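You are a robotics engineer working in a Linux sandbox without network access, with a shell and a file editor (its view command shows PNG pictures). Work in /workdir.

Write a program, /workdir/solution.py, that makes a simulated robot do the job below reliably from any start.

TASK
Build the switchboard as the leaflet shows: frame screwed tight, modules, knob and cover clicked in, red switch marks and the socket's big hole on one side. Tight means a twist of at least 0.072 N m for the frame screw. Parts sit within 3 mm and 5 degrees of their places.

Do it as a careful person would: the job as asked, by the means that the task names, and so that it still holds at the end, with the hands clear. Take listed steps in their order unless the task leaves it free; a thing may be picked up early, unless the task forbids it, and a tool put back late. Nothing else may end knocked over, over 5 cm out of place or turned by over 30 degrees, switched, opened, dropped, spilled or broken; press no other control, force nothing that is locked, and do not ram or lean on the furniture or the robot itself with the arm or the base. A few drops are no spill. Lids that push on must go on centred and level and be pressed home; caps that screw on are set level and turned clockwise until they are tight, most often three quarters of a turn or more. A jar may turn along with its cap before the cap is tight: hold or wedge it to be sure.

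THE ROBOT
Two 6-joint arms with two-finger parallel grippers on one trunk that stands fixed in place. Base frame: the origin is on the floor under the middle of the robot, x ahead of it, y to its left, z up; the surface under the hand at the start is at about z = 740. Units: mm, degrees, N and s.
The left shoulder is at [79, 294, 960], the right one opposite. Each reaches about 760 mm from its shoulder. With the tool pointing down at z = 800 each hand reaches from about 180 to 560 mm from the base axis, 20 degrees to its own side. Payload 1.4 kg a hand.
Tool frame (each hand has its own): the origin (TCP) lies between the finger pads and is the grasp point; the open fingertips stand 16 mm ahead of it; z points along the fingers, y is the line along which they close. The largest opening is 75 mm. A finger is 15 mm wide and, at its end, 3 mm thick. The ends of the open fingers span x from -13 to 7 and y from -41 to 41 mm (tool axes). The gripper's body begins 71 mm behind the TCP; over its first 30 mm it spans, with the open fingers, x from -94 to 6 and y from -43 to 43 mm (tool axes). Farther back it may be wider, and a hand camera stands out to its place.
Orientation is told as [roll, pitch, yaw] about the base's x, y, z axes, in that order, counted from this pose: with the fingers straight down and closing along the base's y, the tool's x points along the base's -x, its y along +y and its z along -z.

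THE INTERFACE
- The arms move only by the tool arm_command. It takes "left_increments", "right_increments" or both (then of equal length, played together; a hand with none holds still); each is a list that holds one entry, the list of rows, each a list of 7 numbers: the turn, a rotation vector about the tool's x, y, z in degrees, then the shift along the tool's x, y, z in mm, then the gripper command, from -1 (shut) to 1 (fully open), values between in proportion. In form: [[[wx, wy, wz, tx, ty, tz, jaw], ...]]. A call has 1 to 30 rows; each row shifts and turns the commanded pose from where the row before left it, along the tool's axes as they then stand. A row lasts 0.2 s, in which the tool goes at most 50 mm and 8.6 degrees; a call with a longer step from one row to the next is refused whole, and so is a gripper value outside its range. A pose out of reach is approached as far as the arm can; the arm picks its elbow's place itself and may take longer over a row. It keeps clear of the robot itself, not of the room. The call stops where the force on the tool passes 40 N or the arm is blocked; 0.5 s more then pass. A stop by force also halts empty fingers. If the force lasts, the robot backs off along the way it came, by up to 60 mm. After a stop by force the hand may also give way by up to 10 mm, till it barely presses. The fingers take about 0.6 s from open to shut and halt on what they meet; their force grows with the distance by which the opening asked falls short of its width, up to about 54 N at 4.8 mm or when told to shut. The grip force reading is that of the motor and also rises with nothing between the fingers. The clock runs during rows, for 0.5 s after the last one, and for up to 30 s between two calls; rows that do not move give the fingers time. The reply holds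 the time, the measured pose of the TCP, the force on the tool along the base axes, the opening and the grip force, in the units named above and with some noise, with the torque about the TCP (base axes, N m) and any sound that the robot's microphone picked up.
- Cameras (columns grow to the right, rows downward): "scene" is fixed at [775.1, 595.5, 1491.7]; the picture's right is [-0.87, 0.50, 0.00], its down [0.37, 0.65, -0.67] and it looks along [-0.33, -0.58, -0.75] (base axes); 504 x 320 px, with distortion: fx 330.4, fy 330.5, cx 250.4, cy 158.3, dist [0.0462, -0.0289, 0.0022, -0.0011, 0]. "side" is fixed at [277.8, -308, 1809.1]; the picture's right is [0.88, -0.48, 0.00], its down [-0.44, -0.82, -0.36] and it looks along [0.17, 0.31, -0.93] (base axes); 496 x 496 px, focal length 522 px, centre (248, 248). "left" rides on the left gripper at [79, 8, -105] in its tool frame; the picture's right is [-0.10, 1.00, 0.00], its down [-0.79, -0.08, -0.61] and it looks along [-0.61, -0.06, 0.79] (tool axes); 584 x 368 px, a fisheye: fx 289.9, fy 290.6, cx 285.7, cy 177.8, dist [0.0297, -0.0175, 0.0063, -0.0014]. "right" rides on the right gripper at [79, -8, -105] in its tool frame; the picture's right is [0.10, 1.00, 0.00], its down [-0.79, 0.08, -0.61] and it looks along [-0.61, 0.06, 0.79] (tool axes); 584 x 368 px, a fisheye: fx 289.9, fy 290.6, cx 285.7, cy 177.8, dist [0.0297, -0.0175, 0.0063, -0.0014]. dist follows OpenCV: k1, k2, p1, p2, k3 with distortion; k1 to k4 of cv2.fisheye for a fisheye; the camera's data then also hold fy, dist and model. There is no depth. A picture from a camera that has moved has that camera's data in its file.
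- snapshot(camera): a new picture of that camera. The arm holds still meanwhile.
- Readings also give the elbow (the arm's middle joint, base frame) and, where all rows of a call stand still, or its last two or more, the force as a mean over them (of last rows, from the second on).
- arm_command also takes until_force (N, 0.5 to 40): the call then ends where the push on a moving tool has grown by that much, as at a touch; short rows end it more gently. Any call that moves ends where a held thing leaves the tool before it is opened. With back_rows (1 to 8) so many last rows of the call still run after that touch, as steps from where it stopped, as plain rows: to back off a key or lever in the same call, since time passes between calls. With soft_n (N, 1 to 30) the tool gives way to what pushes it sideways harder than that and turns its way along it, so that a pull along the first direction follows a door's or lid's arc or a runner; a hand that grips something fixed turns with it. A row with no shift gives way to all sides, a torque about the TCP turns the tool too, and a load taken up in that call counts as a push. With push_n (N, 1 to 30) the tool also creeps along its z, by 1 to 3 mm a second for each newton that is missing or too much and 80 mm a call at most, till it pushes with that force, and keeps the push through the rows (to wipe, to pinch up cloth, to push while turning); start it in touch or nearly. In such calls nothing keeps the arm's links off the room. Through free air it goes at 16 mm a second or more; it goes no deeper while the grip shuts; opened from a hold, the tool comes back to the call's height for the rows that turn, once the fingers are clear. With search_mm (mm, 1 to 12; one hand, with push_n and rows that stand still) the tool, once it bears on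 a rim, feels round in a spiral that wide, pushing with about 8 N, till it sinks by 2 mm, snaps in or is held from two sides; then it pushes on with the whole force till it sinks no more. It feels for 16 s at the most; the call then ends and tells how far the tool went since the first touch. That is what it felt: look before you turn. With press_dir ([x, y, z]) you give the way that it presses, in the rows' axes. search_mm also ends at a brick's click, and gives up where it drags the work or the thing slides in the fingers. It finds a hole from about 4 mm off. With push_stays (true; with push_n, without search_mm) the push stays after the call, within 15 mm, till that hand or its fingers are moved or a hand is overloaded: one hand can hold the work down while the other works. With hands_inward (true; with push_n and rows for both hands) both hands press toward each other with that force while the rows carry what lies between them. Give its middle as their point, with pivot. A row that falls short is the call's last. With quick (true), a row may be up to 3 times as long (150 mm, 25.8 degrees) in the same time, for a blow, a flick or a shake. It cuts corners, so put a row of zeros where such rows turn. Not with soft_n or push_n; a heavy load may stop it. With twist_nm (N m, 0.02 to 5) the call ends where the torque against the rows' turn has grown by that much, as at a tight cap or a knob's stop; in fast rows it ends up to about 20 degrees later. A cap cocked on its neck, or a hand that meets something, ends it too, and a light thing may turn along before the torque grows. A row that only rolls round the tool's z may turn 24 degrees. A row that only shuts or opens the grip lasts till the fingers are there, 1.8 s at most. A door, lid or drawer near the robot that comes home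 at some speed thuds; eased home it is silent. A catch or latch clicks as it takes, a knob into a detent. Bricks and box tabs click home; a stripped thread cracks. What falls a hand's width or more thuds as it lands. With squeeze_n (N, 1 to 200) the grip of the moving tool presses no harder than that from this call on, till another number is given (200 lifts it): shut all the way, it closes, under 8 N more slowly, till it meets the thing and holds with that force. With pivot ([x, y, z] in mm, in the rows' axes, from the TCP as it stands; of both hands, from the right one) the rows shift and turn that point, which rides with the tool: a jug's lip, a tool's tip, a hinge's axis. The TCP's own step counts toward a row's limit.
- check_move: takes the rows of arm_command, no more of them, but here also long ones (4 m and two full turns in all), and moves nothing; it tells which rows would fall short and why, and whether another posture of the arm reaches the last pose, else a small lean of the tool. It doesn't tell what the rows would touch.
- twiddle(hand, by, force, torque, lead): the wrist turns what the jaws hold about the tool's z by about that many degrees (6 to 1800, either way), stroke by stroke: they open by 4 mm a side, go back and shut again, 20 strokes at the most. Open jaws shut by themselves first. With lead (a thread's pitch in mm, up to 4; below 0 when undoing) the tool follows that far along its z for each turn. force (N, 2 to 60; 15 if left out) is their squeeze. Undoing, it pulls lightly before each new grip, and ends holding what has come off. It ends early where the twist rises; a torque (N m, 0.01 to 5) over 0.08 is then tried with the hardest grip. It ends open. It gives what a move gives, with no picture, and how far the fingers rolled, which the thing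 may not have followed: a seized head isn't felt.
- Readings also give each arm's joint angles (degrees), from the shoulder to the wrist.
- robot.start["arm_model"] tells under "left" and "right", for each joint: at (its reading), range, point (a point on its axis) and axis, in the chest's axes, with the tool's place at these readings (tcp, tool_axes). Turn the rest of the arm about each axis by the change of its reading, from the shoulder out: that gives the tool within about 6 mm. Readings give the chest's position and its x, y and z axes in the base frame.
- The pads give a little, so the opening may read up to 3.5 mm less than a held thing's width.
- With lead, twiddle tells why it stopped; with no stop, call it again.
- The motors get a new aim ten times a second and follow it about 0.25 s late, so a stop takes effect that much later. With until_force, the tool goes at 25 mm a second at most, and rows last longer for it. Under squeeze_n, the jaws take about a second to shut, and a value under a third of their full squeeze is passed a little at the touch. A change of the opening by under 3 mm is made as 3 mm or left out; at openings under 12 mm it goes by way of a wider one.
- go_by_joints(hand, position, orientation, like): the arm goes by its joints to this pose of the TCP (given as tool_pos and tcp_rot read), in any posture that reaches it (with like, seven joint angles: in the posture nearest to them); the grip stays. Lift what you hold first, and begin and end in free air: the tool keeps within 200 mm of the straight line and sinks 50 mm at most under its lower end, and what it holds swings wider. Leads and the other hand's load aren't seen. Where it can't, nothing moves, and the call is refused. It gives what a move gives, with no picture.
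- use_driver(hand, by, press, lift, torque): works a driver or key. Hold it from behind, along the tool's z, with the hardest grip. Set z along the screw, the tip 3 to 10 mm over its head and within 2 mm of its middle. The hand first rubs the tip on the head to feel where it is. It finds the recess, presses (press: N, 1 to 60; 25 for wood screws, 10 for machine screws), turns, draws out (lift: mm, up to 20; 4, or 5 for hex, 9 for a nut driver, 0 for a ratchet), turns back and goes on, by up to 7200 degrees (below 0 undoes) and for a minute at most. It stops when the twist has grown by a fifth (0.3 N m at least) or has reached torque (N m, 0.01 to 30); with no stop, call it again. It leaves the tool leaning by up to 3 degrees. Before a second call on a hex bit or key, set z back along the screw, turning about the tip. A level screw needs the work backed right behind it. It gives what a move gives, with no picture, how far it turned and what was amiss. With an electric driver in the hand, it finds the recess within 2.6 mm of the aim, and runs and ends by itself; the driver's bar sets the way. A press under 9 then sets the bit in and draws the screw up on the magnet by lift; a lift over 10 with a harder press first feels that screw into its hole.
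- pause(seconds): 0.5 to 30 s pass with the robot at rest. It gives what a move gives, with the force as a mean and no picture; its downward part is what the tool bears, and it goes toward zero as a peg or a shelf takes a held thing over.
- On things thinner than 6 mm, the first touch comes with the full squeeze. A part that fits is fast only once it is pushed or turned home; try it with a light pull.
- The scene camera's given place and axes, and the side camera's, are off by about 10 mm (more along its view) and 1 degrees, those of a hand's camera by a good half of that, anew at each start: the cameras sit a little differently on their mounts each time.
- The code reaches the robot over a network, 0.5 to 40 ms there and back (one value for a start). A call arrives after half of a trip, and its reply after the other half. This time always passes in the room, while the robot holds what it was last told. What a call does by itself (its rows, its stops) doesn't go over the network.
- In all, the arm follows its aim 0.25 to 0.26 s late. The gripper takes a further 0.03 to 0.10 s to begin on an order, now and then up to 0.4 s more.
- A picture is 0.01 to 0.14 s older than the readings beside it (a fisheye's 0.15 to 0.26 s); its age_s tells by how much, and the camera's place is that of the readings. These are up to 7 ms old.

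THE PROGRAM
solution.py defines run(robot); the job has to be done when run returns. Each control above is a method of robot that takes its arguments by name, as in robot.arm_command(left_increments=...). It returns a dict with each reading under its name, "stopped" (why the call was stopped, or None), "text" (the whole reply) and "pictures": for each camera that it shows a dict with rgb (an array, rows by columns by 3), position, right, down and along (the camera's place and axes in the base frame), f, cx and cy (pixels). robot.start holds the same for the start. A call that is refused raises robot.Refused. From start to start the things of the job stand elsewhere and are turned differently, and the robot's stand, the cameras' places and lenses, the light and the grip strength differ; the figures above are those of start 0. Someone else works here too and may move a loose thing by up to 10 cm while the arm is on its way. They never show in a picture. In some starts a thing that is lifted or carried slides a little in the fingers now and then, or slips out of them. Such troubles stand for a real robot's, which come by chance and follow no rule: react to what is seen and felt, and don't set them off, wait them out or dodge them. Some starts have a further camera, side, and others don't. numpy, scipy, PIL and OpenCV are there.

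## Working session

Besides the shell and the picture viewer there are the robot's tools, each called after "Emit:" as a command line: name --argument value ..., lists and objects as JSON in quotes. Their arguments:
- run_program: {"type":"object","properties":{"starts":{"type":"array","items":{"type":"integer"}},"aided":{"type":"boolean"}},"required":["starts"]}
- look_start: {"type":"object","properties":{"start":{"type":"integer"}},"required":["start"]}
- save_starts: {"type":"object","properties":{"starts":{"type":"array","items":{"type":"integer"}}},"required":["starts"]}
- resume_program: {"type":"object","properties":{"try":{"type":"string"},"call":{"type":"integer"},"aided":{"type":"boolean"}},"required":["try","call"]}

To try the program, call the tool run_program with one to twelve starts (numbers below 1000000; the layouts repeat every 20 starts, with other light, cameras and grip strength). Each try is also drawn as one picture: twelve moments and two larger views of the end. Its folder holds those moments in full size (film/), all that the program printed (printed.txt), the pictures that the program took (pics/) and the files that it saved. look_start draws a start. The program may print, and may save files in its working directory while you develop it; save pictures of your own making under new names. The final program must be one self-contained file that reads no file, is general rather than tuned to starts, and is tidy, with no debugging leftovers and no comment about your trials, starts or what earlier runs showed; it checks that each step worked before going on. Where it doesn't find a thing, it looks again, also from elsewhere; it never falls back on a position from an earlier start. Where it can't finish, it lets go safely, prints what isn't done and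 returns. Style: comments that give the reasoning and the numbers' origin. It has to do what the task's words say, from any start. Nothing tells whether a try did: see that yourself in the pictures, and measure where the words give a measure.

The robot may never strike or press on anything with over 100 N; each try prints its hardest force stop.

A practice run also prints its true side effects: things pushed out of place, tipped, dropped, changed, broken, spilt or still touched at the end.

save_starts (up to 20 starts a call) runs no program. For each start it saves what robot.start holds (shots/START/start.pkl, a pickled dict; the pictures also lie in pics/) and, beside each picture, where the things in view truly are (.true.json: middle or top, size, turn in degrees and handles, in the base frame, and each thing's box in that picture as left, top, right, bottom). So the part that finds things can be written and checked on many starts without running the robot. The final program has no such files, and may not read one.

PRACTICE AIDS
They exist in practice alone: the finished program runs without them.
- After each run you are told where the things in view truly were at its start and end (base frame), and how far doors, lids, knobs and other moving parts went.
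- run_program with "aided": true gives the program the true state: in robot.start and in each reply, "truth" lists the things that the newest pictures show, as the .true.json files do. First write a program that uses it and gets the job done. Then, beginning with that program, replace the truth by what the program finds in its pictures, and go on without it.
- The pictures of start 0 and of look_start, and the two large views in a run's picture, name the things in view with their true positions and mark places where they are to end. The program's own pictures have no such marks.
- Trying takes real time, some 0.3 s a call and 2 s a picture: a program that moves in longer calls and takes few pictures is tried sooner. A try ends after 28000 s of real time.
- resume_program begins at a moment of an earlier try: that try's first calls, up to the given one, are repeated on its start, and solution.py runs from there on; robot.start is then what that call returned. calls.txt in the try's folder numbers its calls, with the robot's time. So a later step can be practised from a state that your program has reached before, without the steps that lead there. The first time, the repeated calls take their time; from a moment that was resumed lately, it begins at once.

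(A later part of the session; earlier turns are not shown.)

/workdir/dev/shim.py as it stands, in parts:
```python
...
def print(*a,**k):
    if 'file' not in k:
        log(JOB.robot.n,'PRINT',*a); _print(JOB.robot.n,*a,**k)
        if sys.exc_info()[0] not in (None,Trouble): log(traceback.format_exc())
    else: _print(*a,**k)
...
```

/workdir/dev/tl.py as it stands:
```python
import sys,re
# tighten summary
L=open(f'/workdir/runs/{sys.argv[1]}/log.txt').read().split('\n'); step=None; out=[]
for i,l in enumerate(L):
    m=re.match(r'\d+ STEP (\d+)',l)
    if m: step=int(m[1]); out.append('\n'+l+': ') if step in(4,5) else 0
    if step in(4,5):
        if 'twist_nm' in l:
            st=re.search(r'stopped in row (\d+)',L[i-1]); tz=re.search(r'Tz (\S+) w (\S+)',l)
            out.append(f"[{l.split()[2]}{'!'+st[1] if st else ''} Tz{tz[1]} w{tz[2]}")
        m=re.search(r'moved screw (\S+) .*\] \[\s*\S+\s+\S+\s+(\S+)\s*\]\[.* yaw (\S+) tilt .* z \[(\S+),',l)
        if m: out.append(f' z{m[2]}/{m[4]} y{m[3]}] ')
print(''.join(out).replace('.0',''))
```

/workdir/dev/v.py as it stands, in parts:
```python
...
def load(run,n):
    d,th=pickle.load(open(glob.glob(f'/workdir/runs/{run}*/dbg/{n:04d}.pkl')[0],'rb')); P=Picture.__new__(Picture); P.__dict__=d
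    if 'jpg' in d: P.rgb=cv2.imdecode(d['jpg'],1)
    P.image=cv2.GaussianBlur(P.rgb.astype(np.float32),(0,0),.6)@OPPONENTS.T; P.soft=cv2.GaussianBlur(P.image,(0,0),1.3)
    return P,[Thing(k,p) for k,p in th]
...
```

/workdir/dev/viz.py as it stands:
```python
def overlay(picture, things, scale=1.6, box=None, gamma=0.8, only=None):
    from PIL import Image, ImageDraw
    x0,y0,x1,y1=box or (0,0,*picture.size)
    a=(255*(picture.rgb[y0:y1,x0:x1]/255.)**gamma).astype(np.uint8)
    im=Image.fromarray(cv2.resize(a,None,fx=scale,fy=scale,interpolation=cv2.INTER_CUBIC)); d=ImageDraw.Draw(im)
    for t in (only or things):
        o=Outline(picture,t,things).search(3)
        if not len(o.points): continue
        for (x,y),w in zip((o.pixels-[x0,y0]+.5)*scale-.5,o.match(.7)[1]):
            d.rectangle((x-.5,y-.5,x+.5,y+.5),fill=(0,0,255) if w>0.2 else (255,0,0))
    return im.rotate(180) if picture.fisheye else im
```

```bash
cd /workdir && cat src/40_arm.py
```

```text
# ----------------------------------------------------------------------------
# The arms
# ----------------------------------------------------------------------------

JOINTS = [0, 1, 3, 4, 5, 6]  # the third of the seven entries is a fixed one
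ROW_SHIFT, ROW_TURN = 48.0, 8.3  # a little under what one row may do
WIDE_OPEN = 75.0
STIFFNESS = np.array([80, 80, 80, 10, 10, 10])  # N m a radian: the force read against the lag

# What puts the true tool off its reading, and about how much of it there is.
OFFSETS, SAG, FOOT, TOOL, LOCAL = (slice(0, 6), slice(6, 9), slice(9, 15), slice(15, 21),
                                   slice(21, 27))
LOCAL_SIGMAS = (0.9, 0.9, 0.9, 0.2, 0.2, 0.2)
ERROR_SIGMAS = ((1.5, 1.5, 2, 3, 3, 3)      # the joints' zeros
                + (1, 1, 1)                 # shoulder, elbow and wrist bend under their load
                + (8, 8, 8, 0.7, 0.7, 1.5)    # the arm's foot
                + (2, 2, 2, 1, 1, 1)        # the hand on the wrist
                + LOCAL_SIGMAS)             # the rest, which holds only near the last look
LOCAL_RANGE = 150.0  # mm; a degree of turn counts as 3 mm


def hand_axes(lean, yaw=0.0):
    """Tool axes with the fingers leaning that far forward, then turned about the vertical."""
    return turn((0, 0, yaw)) @ turn((0, -lean, 0)) @ FINGERS_DOWN


class Chain:
    """An arm's kinematics, from the model that the robot gives."""

    def __init__(self, start, name):
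        model = start['arm_model'][name]
        chest = pose(start['chest position'], np.array(start['chest axes']).T)
        self.given = np.array(model['at'])[JOINTS]
        self.low, self.high = np.array(model['range'])[JOINTS].T
        self.points = apply(chest, model['point'])[JOINTS]
        axes = (np.array(model['axis']) @ chest[:3, :3].T)[JOINTS]
        self.axes = axes / np.linalg.norm(axes, axis=1)[:, None]
        tool_axes = Rotation.from_matrix(np.array(model['tool_axes']).T).as_matrix()
        self.tool = chest @ pose(model['tcp'], tool_axes)

    def forward(self, joints):
        """The tool's pose, and its shift (mm) and turn for a degree of each joint."""
        frame, points, axes = np.eye(4), [], []
        for point, axis, angle in zip(self.points, self.axes, joints - self.given):
            points.append(apply(frame, point))
            axes.append(frame[:3, :3] @ axis)
            rotation = turn(axis * angle)
            frame = frame @ pose(point - rotation @ point, rotation)
        tool = frame @ self.tool
        return tool, np.c_[np.radians(np.cross(axes, tool[:3, 3] - points)), axes].T

    def solve(self, goal, joints=None, forward=None):
        """Joint angles for a pose by damped least squares, and the mm they miss it by."""
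        if joints is None:  # begin facing the goal, with the elbow up and the wrist unrolled
            bearing = np.degrees(np.arctan2(*(goal[:3, 3] - self.points[0])[1::-1]))
            joints = np.array([bearing * np.sign(self.axes[0, 2]), 45, 80, 45, 90, 0])
        weight = np.array([1, 1, 1, 3, 3, 3.0])
        for _ in range(60):
            tool, gains = (forward or self.forward)(joints)
            miss = np.r_[goal[:3, 3] - tool[:3, 3], angles(goal[:3, :3] @ tool[:3, :3].T)] * weight
            if norm(miss) < 0.02:
                break
            gains = gains * weight[:, None]
            step = gains.T @ np.linalg.solve(gains @ gains.T + 0.01 * np.eye(6), miss)
            joints = np.clip(joints + step * min(1, 15 / np.abs(step).max()), self.low, self.high)
        return joints, norm(miss)


class Arm:
    """One arm.  Its methods take and give true poses; what is off in the readings is learnt
    from the hand camera and kept in error."""

    def __init__(self, robot, name):
        self.robot, self.name = robot, name
        self.side = 1 if name == 'left' else -1
        self.chain = Chain(robot.start, name)
        self.error = np.zeros(len(ERROR_SIGMAS))
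        self.jaw = 1.0
        self.held, self.held_width = None, 0.0
        self.parked = False
        self.snaps = 0               # how many have been heard
        self.take(robot.start)
        self.aim = self.reading      # the commanded pose, which the soft arm trails
        self.adrift = False          # whether a stop has made the aim uncertain
        self.looked_at = self.reading
        self.given_mount = inverse(self.reading) @ Picture(robot.start['pictures'][name]).pose
        self.mount = self.given_mount

    def take(self, reply):
        def value(key):
            return np.array(reply[f'{self.name}_{key}'], float)

        axes = Rotation.from_euler('xyz', value('tcp_rot'), degrees=True).as_matrix()
        self.reading = pose(value('tool_pos'), axes @ FINGERS_DOWN)
        self.joints = self.chain.solve(self.reading, value('joint angles')[JOINTS])[0]
        self.width = float(value('grip_width'))
        self.reply = self.listen(reply)

    def listen(self, reply):
        self.snaps += bool(re.search(r'heard:.*\bsnap\b', reply.get('text') or ''))
        return reply

    # -- from joint readings to the true pose and back

    def nearness(self, reading):
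        """How much of the local error, as last seen, still holds at that reading."""
        step = between(self.looked_at, reading)
        return np.exp(-(norm(step[:3]) + 3 * norm(step[3:])) / LOCAL_RANGE)

    def forward(self, joints, error=None):
        error = self.error if error is None else error
        reading, gains = self.chain.forward(joints)
        true_joints = joints + error[OFFSETS]
        true_joints[1:4] -= error[SAG] * gains[2, 1:4] / 7  # 7 mm a degree: a lever of 400 mm
        tool, gains = self.chain.forward(true_joints)
        foot = pose(self.chain.points[0])
        tool = moved(foot, error[FOOT]) @ inverse(foot) @ tool
        return moved(tool, error[TOOL] + error[LOCAL] * self.nearness(reading)), gains

    @property
    def pose(self):
        return self.forward(self.joints)[0]

    def camera_gains(self):
        """How the camera's pose changes with each number in error."""
        camera = self.pose @ self.mount
        return np.stack([
            between(camera, self.forward(self.joints, self.error + 0.01 * step)[0] @ self.mount)
            for step in np.eye(len(self.error))], 1) / 0.01

    def joints_for(self, goal):
        """The joint readings at that true pose, or None if it is out of easy reach."""
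        joints, miss = self.chain.solve(goal, forward=self.forward)
        room = np.minimum(joints - self.chain.low, self.chain.high - joints)
        return joints if miss < 0.1 and room.min() > 2 else None

    def outward(self, goal, length):
        """That pose, moved level away from the arm's foot."""
        away = (goal[:3, 3] - self.chain.points[0]) * [1, 1, 0]
        return pose(away * length / norm(away)) @ goal

    def has_room(self, goal, margin=12.0):
        """Whether the goal is in reach, with a margin for what later looks may show."""
        return self.joints_for(self.outward(goal, margin)) is not None

    def drawn_in(self, goal):
        """A pose in free air, drawn toward the arm's foot as far as its reach demands."""
        nearer = (self.outward(goal, -length) for length in range(0, 150, 10))
        return next((tool for tool in nearer if self.joints_for(tool) is not None), goal)

    def reading_for(self, goal):
        joints = self.joints_for(goal)
        if joints is None:
            raise Trouble(f'the {self.name} arm does not reach {goal[:3, 3].round().tolist()}')
        return self.chain.forward(joints)[0]

    # -- moving

    def send(self, aims, **options):
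        """Command these poses, one a row."""
        for first in range(0, len(aims), 30):
            rows, last = [], self.aim
            for aim in aims[first:first + 30]:
                step = between(last, aim).round(1)  # the robot takes tenths
                rows.append([*step[3:].tolist(), *step[:3].tolist(), self.jaw])
                last = moved(last, step)
            self.take(self.robot.arm_command(**{f'{self.name}_increments': [rows]}, **options))
            self.aim = last
            if self.reply['stopped']:  # a stop sets the aim to where the tool is
                self.aim, self.adrift = self.reading, True
            if self.held is not None and self.has_lost():
                raise Trouble(f'the {self.held.kind} has slipped out of the fingers')
            if self.reply['stopped']:
                break
        return self.reply

    @staticmethod
    def line(start, end, pace):
        """Poses from start to end, eased at both ends and about pace mm apart."""
        shift, twist = end[:3, 3] - start[:3, 3], between(start, end)[3:]
        count = int(np.ceil(max(1, norm(shift) / min(pace, ROW_SHIFT / 1.5),
                                1.5 * norm(twist) / ROW_TURN)))
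        t = np.arange(1, count + 1) / count
        return [pose(start[:3, 3] + s * shift, start[:3, :3] @ turn(s * twist))
                for s in t * t * (3 - 2 * t)]

    def move(self, goal, pace=32.0):
        """Go to a pose.  Friction leaves the tool up to 5 mm short."""
        end, joints = self.reading_for(goal), self.joints_for(goal)
        if abs(joints[5] - self.joints[5]) < 120:
            return self.send(self.line(self.aim, end, pace))
        # The wrist does not roll all the way round, so the shorter way may be barred.
        half = self.chain.forward((joints + self.joints) / 2)[0]
        half[:3, 3] = (self.aim[:3, 3] + end[:3, 3]) / 2
        return self.send(self.line(self.aim, half, pace) + self.line(half, end, pace))

    def nudge(self, goal, pace=5.0, **options):
        """Go a short way to goal.  The aim keeps its lead, which friction will need again."""
        aim = self.reading_for(goal) @ inverse(self.reading) @ self.aim
        return self.send(self.line(self.aim, aim, pace), **options)

    def sweep(self, goals, push=0.0, **options):
        """Go through poses that lie no more than a row apart, pushing down with the fingers."""
        aims = [self.pushing(self.reading_for(goal), push, FINGER_TIP) for goal in goals]
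        return self.send(self.line(self.aim, aims[0], 5) + aims[1:], **options)

    def rise(self, height):
        """Go straight up into free air.  After a stop under load the tool springs back from its
        aim by a centimetre; here the aim is found again, as the tool trails it by some 6 mm."""
        adrift, self.adrift = self.adrift, False
        self.move(self.drawn_in(raised(self.pose, height + 8 * adrift)), pace=8)
        self.rest()
        if adrift:
            self.aim = raised(self.reading, 6)

    @property
    def lead(self):
        """How far the aim lies under the tool: up to 6 mm on the way down, more at a touch."""
        return self.reading[2, 3] - self.aim[2, 3]

    def ease(self):
        """Stop pushing: the aim comes back to within what the joints' friction holds."""
        lead = between(self.reading, self.aim)
        if self.lead > 3 or norm(lead[:3]) > 6:
            self.send(self.line(self.aim, moved(self.reading, lead * 2.5 / norm(lead[:3])), 16))

    def pushing(self, aim, force, point):
        """That aim, led on so that the soft joints push a point of the tool straight down."""
        joints = self.chain.solve(aim)[0]
        tool, gains = self.forward(joints)
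        down = np.array([0, 0, -force])
        moment = np.cross(tool[:3, :3] @ point, down)
        torques = (np.degrees(down @ gains[:3]) + moment @ gains[3:]) / 1000
        return self.chain.forward(joints + np.degrees(torques / STIFFNESS))[0]

    # -- the hand

    def open_to(self, width):
        """Set the opening for the rows to come."""
        self.jaw = float(np.clip(2 * width / WIDE_OPEN - 1, -1, 1))

    def grip(self, width, **options):
        self.open_to(width)
        return self.send([self.aim] * 3, **options)

    def hold(self, thing, grip, play):
        """Note that the thing is held at grip, give or take play about the pads."""
        self.held, self.held_width = thing, self.width
        thing.home, thing.grip = thing.pose, grip
        thing.grip_covariance = thing.about_pads(play)

    def has_lost(self):
        return self.width < 0.4 * self.held_width

    def let_go(self):
        thing, self.held = self.held, None
        thing.pose, thing.grip = self.pose @ thing.grip, None
        return thing

    def rest(self):
        """Stand still for a moment: a picture is up to a quarter of a second old."""
        return self.send([self.aim])

    def picture(self):
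        reply = self.listen(self.robot.snapshot(camera=self.name))
        picture = Picture(reply['pictures'][self.name])
        picture.pose, picture.mount, picture.width = self.pose @ self.mount, self.mount, self.width
        return picture
```

```bash
cd /workdir && cat src/30_pictures.py
```

```text
# ----------------------------------------------------------------------------
# Pictures, and fitting shapes to their edges
# ----------------------------------------------------------------------------

def sample(image, pixels):
    """The image between its pixels."""
    flat = pixels.reshape(-1, 2).astype(np.float32)
    height, width = image.shape[:2]
    x, y = np.clip(flat[:, 0], 0, width - 1.001), np.clip(flat[:, 1], 0, height - 1.001)
    i, j = x.astype(int), y.astype(int)
    a, b = (x - i)[:, None], (y - j)[:, None]
    image = image.reshape(height, width, -1)
    values = ((image[j, i] * (1 - a) + image[j, i + 1] * a) * (1 - b)
              + (image[j + 1, i] * (1 - a) + image[j + 1, i + 1] * a) * b)
    return values.reshape(pixels.shape[:-1] + image.shape[2:])


class Picture:
    """One picture with its lens.  pose is the camera's: x right, y down, z along the view."""

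    def __init__(self, data):
        self.rgb = data['rgb']
        self.size = np.array(self.rgb.shape[1::-1])
        self.focus = np.array([data['f'], data.get('fy', data['f'])])
        self.centre = np.array([data['cx'], data['cy']])
        self.fisheye = data.get('model') == 'fisheye'
        self.dist = np.array(data.get('dist', np.zeros(5)), float)
        axes = Rotation.from_matrix(np.c_[data['right'], data['down'], data['along']])
        self.pose = pose(data['position'], axes.as_matrix())
        self.mount = None  # a hand camera's pose in its tool frame
        self.width = None  # and the opening of that hand
        smooth = cv2.GaussianBlur(self.rgb.astype(np.float32), (0, 0), 0.6)
        self.image = smooth @ OPPONENTS.T
        self.soft = cv2.GaussianBlur(self.image, (0, 0), 1.3)
        steps = self.image[::2, 2::2] - self.image[::2, :-2:2]
        self.grain = 0.5 * float(np.median(np.linalg.norm(steps, axis=2)))

    def project(self, points, camera=None):
        camera = self.pose if camera is None else camera
        x, y, z = np.moveaxis((points - camera[:3, 3]) @ camera[:3, :3], -1, 0)
        k = self.dist
        if self.fisheye:
            radius = np.hypot(x, y) + 1e-9
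            angle = np.arctan2(radius, z)
            gain = angle * np.polyval([*k[3::-1], 1], np.minimum(angle ** 2, 2.0)) / radius
            flat = x * gain, y * gain
        else:
            x, y = x / np.maximum(z, 1e-3), y / np.maximum(z, 1e-3)
            square = np.minimum(x * x + y * y, 1.5)
            gain = np.polyval([k[4], k[1], k[0], 1], square)
            flat = (x * gain + 2 * k[2] * x * y + k[3] * (square + 2 * x * x),
                    y * gain + 2 * k[3] * x * y + k[2] * (square + 2 * y * y))
        return np.stack(flat, -1) * self.focus + self.centre

    def rays(self, pixels):
        flat = (pixels - self.centre) / self.focus
        if self.fisheye:
            radius = np.linalg.norm(flat, axis=1) + 1e-12
            angle = radius
            for _ in range(4):
                angle = radius / np.polyval([*self.dist[3::-1], 1], angle ** 2)
            rays = np.c_[flat * (np.sin(angle) / radius)[:, None], np.cos(angle)]
        else:
            if len(flat):
                flat = cv2.undistortPoints(flat[:, None], np.eye(3), self.dist)[:, 0]
            rays = np.c_[flat, np.ones(len(flat))]
            rays /= np.linalg.norm(rays, axis=1)[:, None]
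        return rays @ self.pose[:3, :3].T

    def shows(self, pixels):
        """Which pixels lie in the picture; a fisheye's corners are black."""
        inside = ((pixels > 4) & (pixels < self.size - 5)).all(-1)
        if self.fisheye:
            inside &= np.linalg.norm((pixels - self.centre) / self.focus, axis=-1) < 1.02
        return inside

    def hand_distance(self, rays):
        if self.mount is None:
            return np.full(len(rays), np.inf)
        return hand_hit(self.pose @ inverse(self.mount), self.width, self.pose[:3, 3], rays)

    def cast(self, rays, things):
        """What each ray meets: distance, material and kind of face; -1 is the own hand."""
        distance = self.hand_distance(rays)
        material = np.where(np.isfinite(distance), -1, MATERIALS.index('board'))
        face = np.full(len(rays), TOP)
        for thing in things:
            found = thing.hit(self.pose[:3, 3], rays)
            nearer = found[0] < distance
            for known, new in zip((distance, material, face), found):
                known[nearer] = new[nearer]
        return distance, material, face

    def slopes(self, pixels, normals, reach):
        """The colour's slope along each normal, every half pixel up to reach."""
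        steps = np.arange(-reach - 1, reach + 1.25, 0.5)
        line = pixels[:, None] + steps[:, None] * normals[:, None]
        beside = (normals[:, ::-1] * [1, -1])[:, None]
        colour = sum(sample(self.image, line + k * beside) for k in (-1, 0, 1)) / 3
        return steps[1:-1], colour[:, 2:] - colour[:, :-2]


def peaks(steps, values, keep=4):
    """Places and heights of the highest maxima in each row, by a parabola through three."""
    a, b, c = values[:, :-2], values[:, 1:-1], values[:, 2:]
    heights = np.where((b > a) & (b >= c) & (b > 0), b, 0)
    places = steps[1:-1] + 0.25 * (a - c) / np.minimum(a - 2 * b + c, -1e-6)
    best = np.argsort(-heights, 1)[:, :keep]
    heights = np.take_along_axis(heights, best, 1)
    return np.where(heights > 0, np.take_along_axis(places, best, 1), 0), heights


def nearest_peak(offsets, strengths, sigma):
    """A soft choice among each row's peaks: the likely offset, and its support."""
    weights = strengths * np.exp(-0.5 * (offsets / sigma) ** 2)
    support = weights.sum(1)
    return (weights * offsets).sum(1) / (support + 1e-12), support


class Outline:
    """The edge points of one thing that a picture should show, about gap pixels apart."""

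    def __init__(self, picture, thing, scene, gap=2.5, most=450):
        self.picture, self.thing = picture, thing
        eye = picture.pose[:3, 3]
        points, tangents = thing.shape.edges(apply(inverse(thing.pose), eye))
        world = apply(thing.pose, points)
        pixels = picture.project(world)
        along = picture.project(apply(thing.pose, points + 0.1 * tangents)) - pixels
        scale = np.linalg.norm(along, axis=1) / 0.1 + 1e-9
        walked = np.cumsum(np.minimum(1, scale * thing.shape.pitch / gap))
        use = np.flatnonzero(picture.shows(pixels) & (np.diff(np.floor(walked), prepend=0) > 0))
        distance = np.linalg.norm(world[use] - eye, axis=1)
        rays = (world[use] - eye) / distance[:, None]
        use = use[picture.cast(rays, scene)[0] > distance - 0.4]
        if len(use) > most:
            use = use[np.linspace(0, len(use) - 1, most).astype(int)]
        pixels, normals = pixels[use], along[use, ::-1] * [10, -10] / scale[use, None]

        # What lies on either side tells whether the edge shows and which way the colour steps.
        beside = pixels + np.array([0.9, -0.9, 2.6, -2.6])[:, None, None] * normals
        _, material, face = picture.cast(picture.rays(beside.reshape(-1, 2)), scene)
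        material, face = material.reshape(4, -1), face.reshape(4, -1)
        colour = shaded(material, face)
        step = (colour[0] - colour[1]) @ OPPONENTS.T
        foot = (material[0] != material[1]) & (face[:2] != TOP).any(0)
        step[foot, 0] *= 0.3  # shadows gather at the foot of a side
        size = np.linalg.norm(step, axis=1) + 1e-9
        signed = (size > 15) & (material[:2] != STEEL).all(0)
        # A bevelled edge, or one of unknown sense, would be taken for a close neighbour.
        alone = ((material[:2] == material[2:]) & (face[:2] == face[2:])).all(0)
        differs = (material[0] != material[1]) | (face[0] != face[1])
        keep = (material[:2] >= 0).all(0) & np.where(alone, differs, signed & (material[:2] != BEVELLED).any(0))
        self.points, self.pixels, self.normals = points[use][keep], pixels[keep], normals[keep]
        self.signed, self.step = signed[keep], (step / size[:, None])[keep]
        self.places = self.strengths = None

    def search(self, reach):
        """Collect the picture's edges within reach pixels of each point."""
        steps, slope = self.picture.slopes(self.pixels, self.normals, reach)
        slope = np.where(self.signed[:, None], np.einsum('ntc,nc->nt', slope, self.step),
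                         np.linalg.norm(slope, axis=2))
        self.places, heights = peaks(steps, slope)
        heights = np.maximum(heights - self.picture.grain, 0)
        self.strengths = heights / (heights + 4)
        return self

    def match(self, sigma):
        now = self.picture.project(apply(self.thing.pose, self.points))
        shift = ((now - self.pixels) * self.normals).sum(1)
        return nearest_peak(self.places - shift[:, None], self.strengths, sigma)

    def matched(self):
        """Which points lie on an edge of the picture."""
        return self.match(0.7)[1] > 0.2

    def gains(self, frame):
        """How far each point crosses its edge for a step of the thing along frame's axes."""
        world = apply(self.thing.pose, self.points)
        pixels = self.picture.project(world)
        rates = np.stack([((self.picture.project(world + 0.01 * axis) - pixels)
                           * self.normals).sum(1) / 0.01 for axis in frame[:3, :3].T], 1)
        return np.c_[rates, np.radians(np.cross(apply(inverse(frame), world), rates))]

    def gains_of(self, mover):
        """The same for a step of the thing itself or of the camera."""
        if mover is self.picture:
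            return -self.gains(mover.pose)
        return self.gains(mover.pose) if mover is self.thing else np.zeros((len(self.points), 6))


def rough_fit(outlines, mover, covariance, count=2400):
    """Move a thing or a camera to the best of many poses drawn from its covariance.
    Returns how well the colours step across the edges then, from -1 to 1."""
    reach, total = 60, sum(outline.signed.sum() for outline in outlines)
    if total < 8:
        return 0.0
    gains, colour = [], []
    for outline in outlines:
        few = np.flatnonzero(outline.signed)[::1 + total // 300]
        line = (outline.pixels[few, None]
                + np.arange(-reach, reach + 1)[:, None] * outline.normals[few, None])
        gains.append(outline.gains_of(mover)[few])
        colour.append(np.einsum('ntc,nc->nt', sample(outline.picture.soft, line), outline.step[few]))
    gains, colour = np.vstack(gains), np.vstack(colour)
    merit = np.pad(np.tanh((colour[:, 4:] - colour[:, :-4]) / 35), ((0, 0), (2, 2)))
    random = np.random.default_rng(0)
    root = np.linalg.cholesky(covariance)
    tries = random.standard_normal((count, 6))
    for scatter in (0.35, 0.2, 0.12, 0.07, 0.04, 0):
        at = np.clip(np.rint(tries @ (gains @ root).T) + reach, 0, 2 * reach).astype(int)
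        score = merit[np.arange(len(gains)), at].mean(1) - 0.003 * (tries ** 2).sum(1)
        best = tries[np.argsort(-score)[:count // 30]]
        tries = np.repeat(best, 30, 0) + scatter * random.standard_normal((count, 6))
        tries[::30] = best
    mover.pose = moved(mover.pose, root @ best[0])
    return score.max()


def fine_fit(outlines, movers, priors, covariance, sigmas):
    """Gauss-Newton on the movers' poses, with a shrinking tolerance; returns their covariance."""
    stiffness = np.linalg.inv(covariance)
    for sigma in sigmas:
        normal = stiffness.copy()
        pull = -stiffness @ np.concatenate([between(p, m.pose) for p, m in zip(priors, movers)])
        for outline in outlines:
            offsets, support = outline.match(sigma)
            weights = support / (support + 0.15) / max(0.8, 0.7 * sigma) ** 2
            # Points along an edge share their errors: many count for no more than sixty.
            weights *= 60 / (60 + len(weights))
            gains = np.hstack([outline.gains_of(mover) for mover in movers])
            normal += gains.T @ (gains * weights[:, None])
            pull += gains.T @ (weights * offsets)
        for mover, step in zip(movers, np.linalg.solve(normal, pull).reshape(-1, 6)):
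            mover.pose = moved(mover.pose, step)
    return np.linalg.inv(normal)


def fit_mount(pictures, nominal):
    """Find a hand camera's true place from the fingers' outlines in its pictures."""
    corners = list(zip(FINGER_OUTLINE, FINGER_OUTLINE[1:], (20, 4, 2, 14, 20)))
    points = np.vstack([np.linspace(a, b, count + 2)[1:-1] for a, b, count in corners])
    tangents = np.vstack([np.tile((b - a) / norm(b - a), (count, 1)) for a, b, count in corners])
    sides = np.repeat(SIDES, len(points))[:, None]
    mirror = np.c_[np.ones_like(sides), sides, np.ones_like(sides)]

    def outline(picture, mount):
        places = np.tile(points + [0, picture.width / 2, 0], (2, 1)) * mirror
        pixels = picture.project(places, mount)
        along = picture.project(places + 0.1 * np.tile(tangents, (2, 1)) * mirror, mount) - pixels
        outward = along[:, ::-1] * [1, -1] * sides / np.linalg.norm(along, axis=1)[:, None]
        return places, pixels, outward

    # The mount is off by some millimetres, more along the view, and by half a degree.
    # The fingers are darker than most else.
    across, along = np.arange(-15, 15.1, 1.5), np.arange(-28, 28.1, 2)
    shifts = np.stack(np.meshgrid(across, across, along), -1).reshape(-1, 3) @ nominal[:3, :3].T
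    score = np.zeros(len(shifts))
    for picture in pictures:
        places, _, outward = outline(picture, nominal)
        pixels = picture.project(places[::2] - shifts[:, None], nominal)
        outside, inside = (sample(picture.soft[..., :1], pixels + side * outward[::2])
                           for side in (2, -2))
        score += np.tanh((outside - inside)[..., 0] / 20).mean(1)
    mount = pose(shifts[score.argmax()]) @ nominal
    stiffness = np.linalg.inv(spread(4, 4, 8, 0.45, 0.45, 0.45))
    for sigma in (3, 2, 2, 1.5, 1, 1, 0.7, 0.7):
        normal, pull = stiffness.copy(), -stiffness @ between(nominal, mount)
        for picture in pictures:
            places, pixels, outward = outline(picture, mount)
            steps, slope = picture.slopes(pixels, outward, 7)
            offsets, heights = peaks(steps, slope[..., 0])
            offsets, support = nearest_peak(offsets, heights / (heights + 8), sigma)
            weights = support / (support + 0.1) / 0.6 ** 2
            gains = np.stack([((picture.project(places, moved(mount, 0.01 * step)) - pixels)
                               * outward).sum(1) / 0.01 for step in np.eye(6)], 1)
            normal += gains.T @ (gains * weights[:, None])
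            pull += gains.T @ (weights * offsets)
        mount = moved(mount, np.linalg.solve(normal, pull))
    return mount
```

```bash
cd /workdir && ls runs | tail -12 && python3 dev/tl.py 036_start43 2>&1 | head -70
```

```text
031_start12
032_start12
033_start12
034_start15
034_start16
034_start19
034_start22
035_start15
036_start40
036_start41
036_start43
036_start44

214 STEP 4 tightening the left screw: [28 Tz07 w7.6[28 Tz0.12 w7.6[28 Tz0.14 w7.6[28 Tz08 w7.6[28 Tz07 w7.6[28 Tz0.11 w7.6[28 Tz0.11 w7.6[28 Tz09 w7.6[28 Tz09 w7.6 z774.1/775 y-172] [28 Tz08 w7.6 z773./774 y-22] [28!13 Tz-08 w7.6 z773./774 y-108] [25!4 Tz-08 w7.6[12!4 Tz-09 w7.6
370 STEP 5 tightening the right screw:  z779./778 y-125]  z779./778 y-125]  z779./778 y-125] [28 Tz05 w7.6 z778./779 y105] [28 Tz0.13 w7.6 z777.4/778 y-105] [28 Tz0.1 w7.6 z777.5/778 y46] [28 Tz07 w7.6 z777.3/777 y-164] [28 Tz08 w7.6 z776.9/777 y-13] [28 Tz0.1 w7.6 z776.2/776 y138] [28 Tz0.1 w7.6 z775.3/776 y-72] [28!11 Tz-07 w7.6 z775.3/776 y-139] [25 Tz05 w7.6 z774.9/776 y153] [28 Tz09 w7.6 z774.4/775 y-56] [28 Tz08 w7.6 z774.1/775 y97] [28 Tz09 w7.6 z773./774 y-110] [28!21 Tz-05 w7.6 z773./774 y101] [25!4 Tz-0.1 w7.6 z772.8/774 y98] [12!10 Tz-07 w7.6 z772.4/774 y85]  z774.4/774 y-107]  z774.3/774 y85] 
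```

```bash
cd /workdir && cat dev/tl.py && cat dev/sm.sh && cat dev/x.py && cat b.sh build.sh && cat dev/shim.py
```

```text
import sys,re
# tighten summary
L=open(f'/workdir/runs/{sys.argv[1]}/log.txt').read().split('\n'); step=None; out=[]
for i,l in enumerate(L):
    m=re.match(r'\d+ STEP (\d+)',l)
    if m: step=int(m[1]); out.append('\n'+l+': ') if step in(4,5) else 0
    if step in(4,5):
        if 'twist_nm' in l:
            st=re.search(r'stopped in row (\d+)',L[i-1]); tz=re.search(r'Tz (\S+) w (\S+)',l)
            out.append(f"[{l.split()[2]}{'!'+st[1] if st else ''} Tz{tz[1]} w{tz[2]}")
        m=re.search(r'moved screw (\S+) .*\] \[\s*\S+\s+\S+\s+(\S+)\s*\]\[.* yaw (\S+) tilt .* z \[(\S+),',l)
        if m: out.append(f' z{m[2]}/{m[4]} y{m[3]}] ')
print(''.join(out).replace('.0',''))
#!/bin/bash
# sm.sh RUN... : step times, troubles, sounds
for r in "$@"; do d=/workdir/runs/$r; echo "== $r"; grep CHECKPOINT $d/log.txt | awk '{if(NR>1) printf "%s:%d ", p, $5-t; p=substr($2,2); t=$5}'; echo
grep -E "PRINT" $d/log.txt | cut -c1-150; grep TEXT $d/log.txt | grep -vE "heard: snap$|torque grew" | cut -c1-160 | head -8
grep -E "moved screw" $d/log.txt | grep "z \[774" | sed -E 's/.*true \[([^]]*)\] yaw ([-0-9.]+).*/\1 \2/' | awk '{a[($2+0>0)]=$4} END{print "  screw yaws L/R:", a[1], a[0]}'
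awk '/^[0-9]/{n=$1} /held/{s=$0; sub(/.*dgrip \[/,"",s); sub(/\].*/,"",s); split(s,v," "); m=0; for(i=1;i<=6;i++) if(v[i]*v[i]>m) m=v[i]*v[i]; if(m>4||$3<0.45) printf "  %s %s q%s [%s]\n", n,$2,$3,s}' $d/log.txt | tr -s ' ' | head -8
done

RESUME=None
def steps(job):
    all_steps(job); finish(job)
#!/bin/bash
# dev build + dry run
cd /workdir; ./build.sh dev/shim.py dev/x.py; OMP_NUM_THREADS=1 python3 dev/fake.py 0
#!/bin/bash
# build.sh [extra dev files]: concatenates src/ (+ dev files) into solution.py and lib.py
cd /workdir; cat src/*.py > dev/lib.py; cat src/*.py "$@" > solution.py

# ---- dev shim: logging, overlays, checkpoints -------------------------------------------
import os, pickle, sys, io, time, traceback
np.set_printoptions(precision=1, suppress=True, linewidth=220)
LOG = open('log.txt', 'w'); os.makedirs('dbg', exist_ok=True)
def log(*a): print(*a, file=LOG, flush=True)
class Spy:
    def __init__(s, robot): s.r=robot; s.start=robot.start; s.Refused=robot.Refused; s.n=0; s.truth=None; s.t=0
    def __getattr__(s, name):
        f=getattr(s.r,name)
        def g(**kw):
            s.n+=1; r=f(**kw); s.last=r; s.t=r.get('time_s',s.t)
            if r.get('truth'): s.truth=r['truth']
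            if name not in ('arm_command','snapshot'): log(s.n,name,kw,'->',' | '.join(l for l in r['text'].split('\n') if not l.startswith(('left','right','chest'))))
            elif name=='snapshot':
                if 'heard' in r['text']: log(s.n,'   TEXT(snapshot)',[l for l in r['text'].split('\n') if 'heard' in l])
            else:
                ex=[l for l in r['text'].split('\n') if l and not l.startswith(('left','right','chest','time_s','truth','stops so far')) ]
                if ex: log(s.n,'   TEXT',' | '.join(ex)[:400])
            return r
        return g
def true_of(spy,thing):
    tr=spy.truth; tr=tr.get('things',tr) if isinstance(tr,dict) else tr or []
    c=[t for t in tr if thing.kind in t['name'].split() and not(thing.kind=='dimmer' and 'knob' in t['name']) and not (thing.kind=='frame' and 'screw' in t['name'])]
    if c:
        P=rel(JOB.scene,thing.pose)@pose((0,0,thing.shape.most[2]/2))
        t=min(c,key=lambda t:norm(np.array(t['centre'])-P[:3,3])); return f"true {t['centre']} yaw {t['yaw']} tilt {t['tilt']} z {t['foot_top_z']}"
    return ''
def rel(scene,T):
    "pose in the true world's frame, by way of the case"
    c=scene.of_kind('case'); T=(upright(470,-75,748)@inverse(c[0].pose) if c else np.eye(4))@T
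    return T
def show(T): return f'{T[:3,3]}{angles(T[:3,:3])}'
_send,_nudge,_look=Arm.send,Arm.nudge,Scene.look
def send(self,aims,**o):
    sent=aims[-1]
    try: return _send(self,aims,**o)
    finally:
        r=self.reply; T=rel(JOB.scene,self.pose); miss=''
        if getattr(self,'_goal',None) is not None:
            G=self._goal; P=self.pose; miss=f'miss {P[:3,3]-G[:3,3]}{angles(P[:3,:3]@G[:3,:3].T)}'; self._goal=None
        log(self.robot.n,self.name[0],len(aims),f'tip {apply(T,FINGER_TIP)} lag {sent[:3,3]-self.reading[:3,3]} F {np.array(r[self.name+"_force"])} Tz {r[self.name+"_wrist_torque"][2]} w {self.width} g {r[self.name+"_finger_force"]}',miss,o or '',sys._getframe(1).f_code.co_name+'<'+sys._getframe(2).f_code.co_name+'<'+sys._getframe(3).f_code.co_name)
def nudge(self,goal,*a,**o): self._goal=goal; return _nudge(self,goal,*a,**o)
def look(self,arm,picture=None):
    b=arm.pose; old={t:t.pose for t in self.things}; g=arm.held.grip if arm.held else None
    P=_look(self,arm,picture); n=arm.robot.n
    log(n,'LOOK',arm.name,between(b,arm.pose),' '.join(f'{t.kind[:3]}:{t.quality:.1f}' for t in self.things if t.quality>0))
    for t in self.things:
        if t is arm.held: log('     held',t.kind,'%.2f'%t.quality,'dgrip',between(g,t.grip),show(rel(self,t.pose)),true_of(arm.robot,t))
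        elif t.grip is None and (norm(between(old[t],t.pose)[:5])>0.8 or (JOB.built and t is JOB.built[-1] and t.quality>0 and t.kind!="frame")): log('     moved',t.kind,'%.2f'%t.quality,between(old[t],t.pose),show(rel(self,t.pose)),true_of(arm.robot,t))
    keep={k:v for k,v in P.__dict__.items() if k not in('image','soft','rgb')}
    keep['jpg']=cv2.imencode('.png',P.rgb)[1]
    pickle.dump((keep,[(t.kind,t.pose) for t in self.things]),open(f'dbg/{n:04d}.pkl','wb'))
    return P
Arm.send,Arm.nudge,Scene.look=send,nudge,look
class _P(pickle.Pickler):
    def persistent_id(s,o):
        if isinstance(o,Spy): return ('spy',0)
        if isinstance(o,Shape): return ('shape',[k for k,v in SHAPES.items() if v is o][0])
        if isinstance(o,type) and o.__name__ in ('Job','Arm','Scene','Thing','Chain','Picture') : return ('class',o.__name__)
def checkpoint(name):
    for a in JOB.arms: a.reply={k:v for k,v in a.reply.items() if k not in('pictures','truth')}
    _P(open(f'{name}.ck','wb')).dump((JOB,JOB.robot.n)); log('CHECKPOINT',name,JOB.robot.n,'t',JOB.robot.t)
def restore(spy,path):
    class U(pickle.Unpickler):
        def persistent_load(s,p): return spy if p[0]=='spy' else SHAPES[p[1]] if p[0]=='shape' else globals()[p[1]]
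    job,spy.n=U(open(path,'rb')).load(); return job
_print=print
def print(*a,**k):
    if 'file' not in k:
        log(JOB.robot.n,'PRINT',*a); _print(JOB.robot.n,*a,**k)
        if sys.exc_info()[0] not in (None,Trouble): log(traceback.format_exc())
    else: _print(*a,**k)
def all_steps(job,first=0,last=99):
    "the job's own steps, with a checkpoint before each"
    for k,(name,step) in enumerate(job.steps()):
        if first<=k<=last:
            checkpoint(f'k{k:02d}'); log(job.robot.n,'STEP',k,name)
            if not job.attempt(name,step): print('GAVE UP',k,name); break
    checkpoint('end')
def finish(job):
    job.recover()
    for arm in job.arms: job.park(arm)
def run(robot):
    global JOB
    spy=Spy(robot); t0=time.time()
    JOB=restore(spy,'/workdir/runs/'+RESUME) if RESUME else Job(spy)
    try: steps(JOB)
    except Exception: s=traceback.format_exc(); log(s); print(s[-500:])
    print('real %.0f s'%(time.time()-t0))
```

```bash
cd /workdir && for r in 035_start15 036_start40 036_start41 036_start44; do python3 dev/tl.py $r | sed -E 's/ w7\.[0-9]//g; s/Tz-?[0-9.]+//g' | awk '{n=length($0); print substr($0,1,40) " ... " substr($0,n-210)}'; done; grep -E "STEP (15|16)" runs/036_start4*/log.txt; ls runs/036_start40
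```

```text
 ... 
205 STEP 4 tightening the left screw:  z ... 205 STEP 4 tightening the left screw:  z778.1/779 y-90] [28 [28 [28 [28  z776.5/777 y153] [28 [28 [28 [28 [28  z777.5/775 y-175] [28 [28!10 [25!8 [12!12 
361 STEP 5 tightening the right screw:   ... 776 y103] [28  z774.7/775 y-108] [28  z774.2/775 y43] [28  z773.4/775 y-167] [28  z773.1/774 y-17] [28!13  z773./774 y-98] [25!5  z771.9/774 y-99] [12!12  z771.6/774 y-102]  z774.3/774 y-102]  z773.9/774 y-102] 
 ... 
192 STEP 4 tightening the left screw:  z ... 192 STEP 4 tightening the left screw:  z778.3/779 y-88] [28 [28 [28 [28 [28 [28  z775.6/776 y94] [28 [28  z774.5/775 y33] [28  z773.3/775 y-176] [28  z772.2/774 y-27] [28!11 [25!5 [12!9 
348 STEP 5 tightening the right screw:   ... /776 y-51] [28  z775.4/776 y99] [28  z774.7/775 y-111] [28  z774.1/775 y40] [28  z773.5/775 y-170] [28  z773./774 y-21] [28!10  z772.1/774 y-81] [25!7  z772.7/774 y-93] [12!9  z772.2/774 y-97]  z774.2/774 y-97] 
 ... 
197 STEP 4 tightening the left screw:  z ... ing the left screw:  z778.3/779 y-91] [28 [28  z777.2/778 y-146] [28  z778.3/777 y4] [28 [28 [28  w8[28  z778.2/776 y-114] [28  z778./775 y35] [28  w8[28 [28!13 [25!4  z777.1/774 y-113] [12!5  z778.3/774 y-121] 
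353 STEP 5 tightening the right screw:   ... 8!20  w8 z774.3/775 y-99] [25  z773.6/775 y-167] [28!13  z773.6/775 y117] [25  w8 z773.3/774 y49] [28!20  z774./774 y-121]  z773.1/774 y-82] [25!23  z773.1/774 y-142] [12!9  z772.8/774 y-153]  z774.3/774 y-153] 
 ... 
195 STEP 4 tightening the left screw:  z ... 195 STEP 4 tightening the left screw:  z778.2/779 y-90] [28  z778.1/778 y62]  z778.5/779 y-93] [28 [28  z777.3/777 y4] [28 [28 [28 [28 [28 [28 [28  z774.2/774 y-24] [28!10 [25!4  z772.7/774 y-86] [12!11 
351 STEP 5 tightening the right screw:   ... 6 y-53] [28  z775.9/776 y99] [28  z775.2/775 y-111] [28  z774.9/775 y40] [28  z774.5/775 y-169] [28  z773.8/774 y-20] [28!13  z772.9/774 y-104] [25!4  z772.2/774 y-105] [12  z771.9/774 y-111]  z773.7/774 y-111] 
runs/036_start40/log.txt:1103 STEP 15 fitting the knob
runs/036_start40/log.txt:1167 STEP 16 fitting the cover
runs/036_start41/log.txt:1218 STEP 15 fitting the knob
runs/036_start41/log.txt:1279 STEP 16 fitting the cover
runs/036_start43/log.txt:1136 STEP 15 fitting the knob
runs/036_start43/log.txt:1206 STEP 16 fitting the cover
runs/036_start44/log.txt:1107 STEP 15 fitting the knob
runs/036_start44/log.txt:1163 STEP 16 fitting the cover
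calls.txt
dbg
end.ck
film
film.png
k00.ck
k01.ck
k02.ck
k03.ck
k04.ck
k05.ck
k06.ck
k07.ck
k08.ck
k09.ck
k10.ck
k11.ck
k12.ck
k13.ck
k14.ck
k15.ck
k16.ck
log.txt
pics
printed.txt
solution.py
```

```bash
cd /workdir && cat dev/v.py; cat dev/lg.sh; cat dev/ed.py; python3 - <<'E'
import json,glob
f=sorted(glob.glob('/workdir/shots/0/pics/*.true.json')+glob.glob('/workdir/shots/0/*.true.json'))
print(f)
for x in f[:4]:
    d=json.load(open(x))
    d=d.get('things',d) if isinstance(d,dict) else d
    for t in d:
        if 'knob' in t['name'] or 'dimmer' in t['name']: print(x[-25:],t)
E
```

```text
"v.py RUN scale cols [box=x0,y0,x1,y1] [raw] n n n : overlays of the looks -> m.png"
import sys,pickle,glob; sys.path.insert(0,'/workdir/dev')
from lib import *; from show import sheet
exec(open('/workdir/dev/viz.py').read())
def load(run,n):
    d,th=pickle.load(open(glob.glob(f'/workdir/runs/{run}*/dbg/{n:04d}.pkl')[0],'rb')); P=Picture.__new__(Picture); P.__dict__=d
    if 'jpg' in d: P.rgb=cv2.imdecode(d['jpg'],1)
    P.image=cv2.GaussianBlur(P.rgb.astype(np.float32),(0,0),.6)@OPPONENTS.T; P.soft=cv2.GaussianBlur(P.image,(0,0),1.3)
    return P,[Thing(k,p) for k,p in th]
if __name__=='__main__':
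    run,sc,cols,*a=sys.argv[1:]; box=None; raw=False; ims=[]; lab=[]
    for x in a:
        if x.startswith('box='):
            x0,y0,x1,y1=map(int,x[4:].split(',')); box=(584-x1,368-y1,584-x0,368-y0)   # given in the upright picture
        elif x in('raw','fit'): raw=x=='raw'
        elif ':' in x: run=x[:-1]
        else:
            P,T=load(run,int(x)); ims.append(overlay(P,[] if raw else T,float(sc),box,0.7)); lab.append(x)
    sheet(ims,'/workdir/m.png',int(cols),lab)
#!/bin/bash
# lg.sh RUN from to [cols]: compact log
awk -v a=$2 -v b=$3 '{ if ($1 ~ /^[0-9]+$/) n=$1; if (n>=a && n<=b) print }' /workdir/runs/$1/log.txt | grep -vE "TEXT stops so far: [0-9]+(, the hardest at [0-9]+ N)?$|CHECKPOINT" | sed -E 's/\] [a-z]{3}:[0-9].*/]/; s/ +/ /g; s/\[ /[/g; s/ \]/]/g; s/ Tz [-0-9.]+//; s/ tip//; s/\{.squeeze_n.: 200\}//; s/ g [0-9.]+//; s/(miss \[[^]]*\])\[[^]]*\]/\1/; s/nudge<nudge<//; s/<attempt.*//; s/([a-z_]+<[a-z_]+)<[a-z_]+$/\1/; s/\.( |\])/\1/g; s/ yaw / y/; s/ tilt / t/; s/\.0([], ])/\1/g' | cut -c1-${4:-170}
def sub(path, old, new, count=1):
    s=open(path).read(); assert s.count(old)>=1, (path, old); open(path,'w').write(s.replace(old,new,count))
def cut(path, a, b, new):
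    s=open(path).read(); i=s.index(a); j=s.index(b,i); open(path,'w').write(s[:i]+new+s[j:])
B,S,P,A,SC,H,J=['/workdir/src/'+n+'.py' for n in ('10_base','20_shapes','30_pictures','40_arm','50_scene','60_handling','70_job')]
['/workdir/shots/0/pics/000_left.true.json', '/workdir/shots/0/pics/000_right.true.json', '/workdir/shots/0/pics/000_scene.true.json', '/workdir/shots/0/pics/000_side.true.json']
0/pics/000_left.true.json {'name': 'dimmer module', 'centre': [460.0, -310.0, 768.0], 'size': [49.0, 50.0, 41.0], 'yaw': -90.0, 'tilt': 0, 'foot_top_z': [748.0, 789.0], 'box': [8, 176, 40, 208]}
0/pics/000_left.true.json {'name': 'dimmer knob', 'centre': [545.0, -310.0, 756.0], 'size': [28.0, 28.0, 16.0], 'yaw': -90.0, 'tilt': 0, 'foot_top_z': [748.0, 764.0], 'box': [41, 214, 56, 231]}
/pics/000_right.true.json {'name': 'dimmer module', 'centre': [460.0, -310.0, 768.0], 'size': [49.0, 50.0, 41.0], 'yaw': -90.0, 'tilt': 0, 'foot_top_z': [748.0, 789.0], 'box': [369, 149, 405, 184]}
/pics/000_right.true.json {'name': 'dimmer knob', 'centre': [545.0, -310.0, 756.0], 'size': [28.0, 28.0, 16.0], 'yaw': -90.0, 'tilt': 0, 'foot_top_z': [748.0, 764.0]}
/pics/000_scene.true.json {'name': 'dimmer module', 'centre': [460.0, -310.0, 768.0], 'size': [49.0, 50.0, 41.0], 'yaw': -90.0, 'tilt': 0, 'foot_top_z': [748.0, 789.0], 'box': [195, 83, 213, 101]}
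/pics/000_scene.true.json {'name': 'dimmer knob', 'centre': [545.0, -310.0, 756.0], 'size': [28.0, 28.0, 16.0], 'yaw': -90.0, 'tilt': 0, 'foot_top_z': [748.0, 764.0], 'box': [178, 97, 186, 106]}
0/pics/000_side.true.json {'name': 'dimmer module', 'centre': [460.0, -310.0, 768.0], 'size': [49.0, 50.0, 41.0], 'yaw': -90.0, 'tilt': 0, 'foot_top_z': [748.0, 789.0], 'box': [318, 380, 355, 416]}
0/pics/000_side.true.json {'name': 'dimmer knob', 'centre': [545.0, -310.0, 756.0], 'size': [28.0, 28.0, 16.0], 'yaw': -90.0, 'tilt': 0, 'foot_top_z': [748.0, 764.0], 'box': [364, 369, 380, 385]}
```

```bash
cd /workdir && dev/lg.sh 036_start44 1107 1163 150 | grep -E "LOOK|held|moved knob|TEXT|STEP"
```

```text
1107 LOOK right [0.5 -0.5 0.1 -0 -0 0]
1107 STEP 15 fitting the knob
1113 LOOK right [0.5 1.3 0.9 0.1 -0.1 0.1]
1116 LOOK right [0.2 0.4 -0.3 0 -0 -0]
1125 LOOK right [0.3 -0.7 0.1 0.1 -0 0.1]
 held knob 0.80 dgrip [0.2 0.1 0.2 -0.1 -0.2 0] [545.8 -310.1 766.3][-0.4 -0.4 -0.4] true [546, -310, 774] y-90 t0 z [766, 782]
1131 LOOK right [-0.4 -0.6 -0 -0.1 0.1 -0.1]
 held knob 0.41 dgrip [0 0 0 -0 0 -0] [470.5 -139.2 836.4][0 0.2 -0.3] true [471, -138, 843] y-90 t1 z [835, 852]
1134 LOOK right [-0.2 -0.5 -0.1 -0 0 0.1]
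 held knob 0.52 dgrip [-0.1 -0 -12.3 -0.1 -3.1 -0] [471.2 -138 816.4][0.1 -3.2 -0.5] true [472, -137, 836] y-90 t1 z [828, 844]
1144 LOOK right [0.7 0.6 0.1 0 -0 -0]
 moved knob 0.99 [0 -0.7 -0.1 0.3 0 -0] [470.5 -137.4 804.9][0.3 0 -0.5] true [471, -136, 812] y-84 t0 z [804, 820]
1150 LOOK right [0.9 -0.5 -0.4 0 0 0]
 moved knob 0.93 [0.1 0.1 -0.4 0.2 -0.1 -0] [470.6 -137.3 804.5][0.5 -0 -0.5] true [471, -136, 812] y-84 t0 z [804, 820]
1159 TEXT heard: snap
1163 LOOK right [-0.2 0.5 -0 -0 0 0]
 moved knob 0.98 [-0.4 -0.4 -0.3 0.2 0 0] [470.5 -137.5 803.2][0.1 0 -0.5] true [471, -136, 811] y-84 t0 z [803, 819]
1163 STEP 16 fitting the cover
```

```bash
cd /workdir && python3 dev/v.py 036_start44 3 3 box=190,130,390,300 raw 1116 1125 1131 1134 1144 1163
```

```text
(no output)
```

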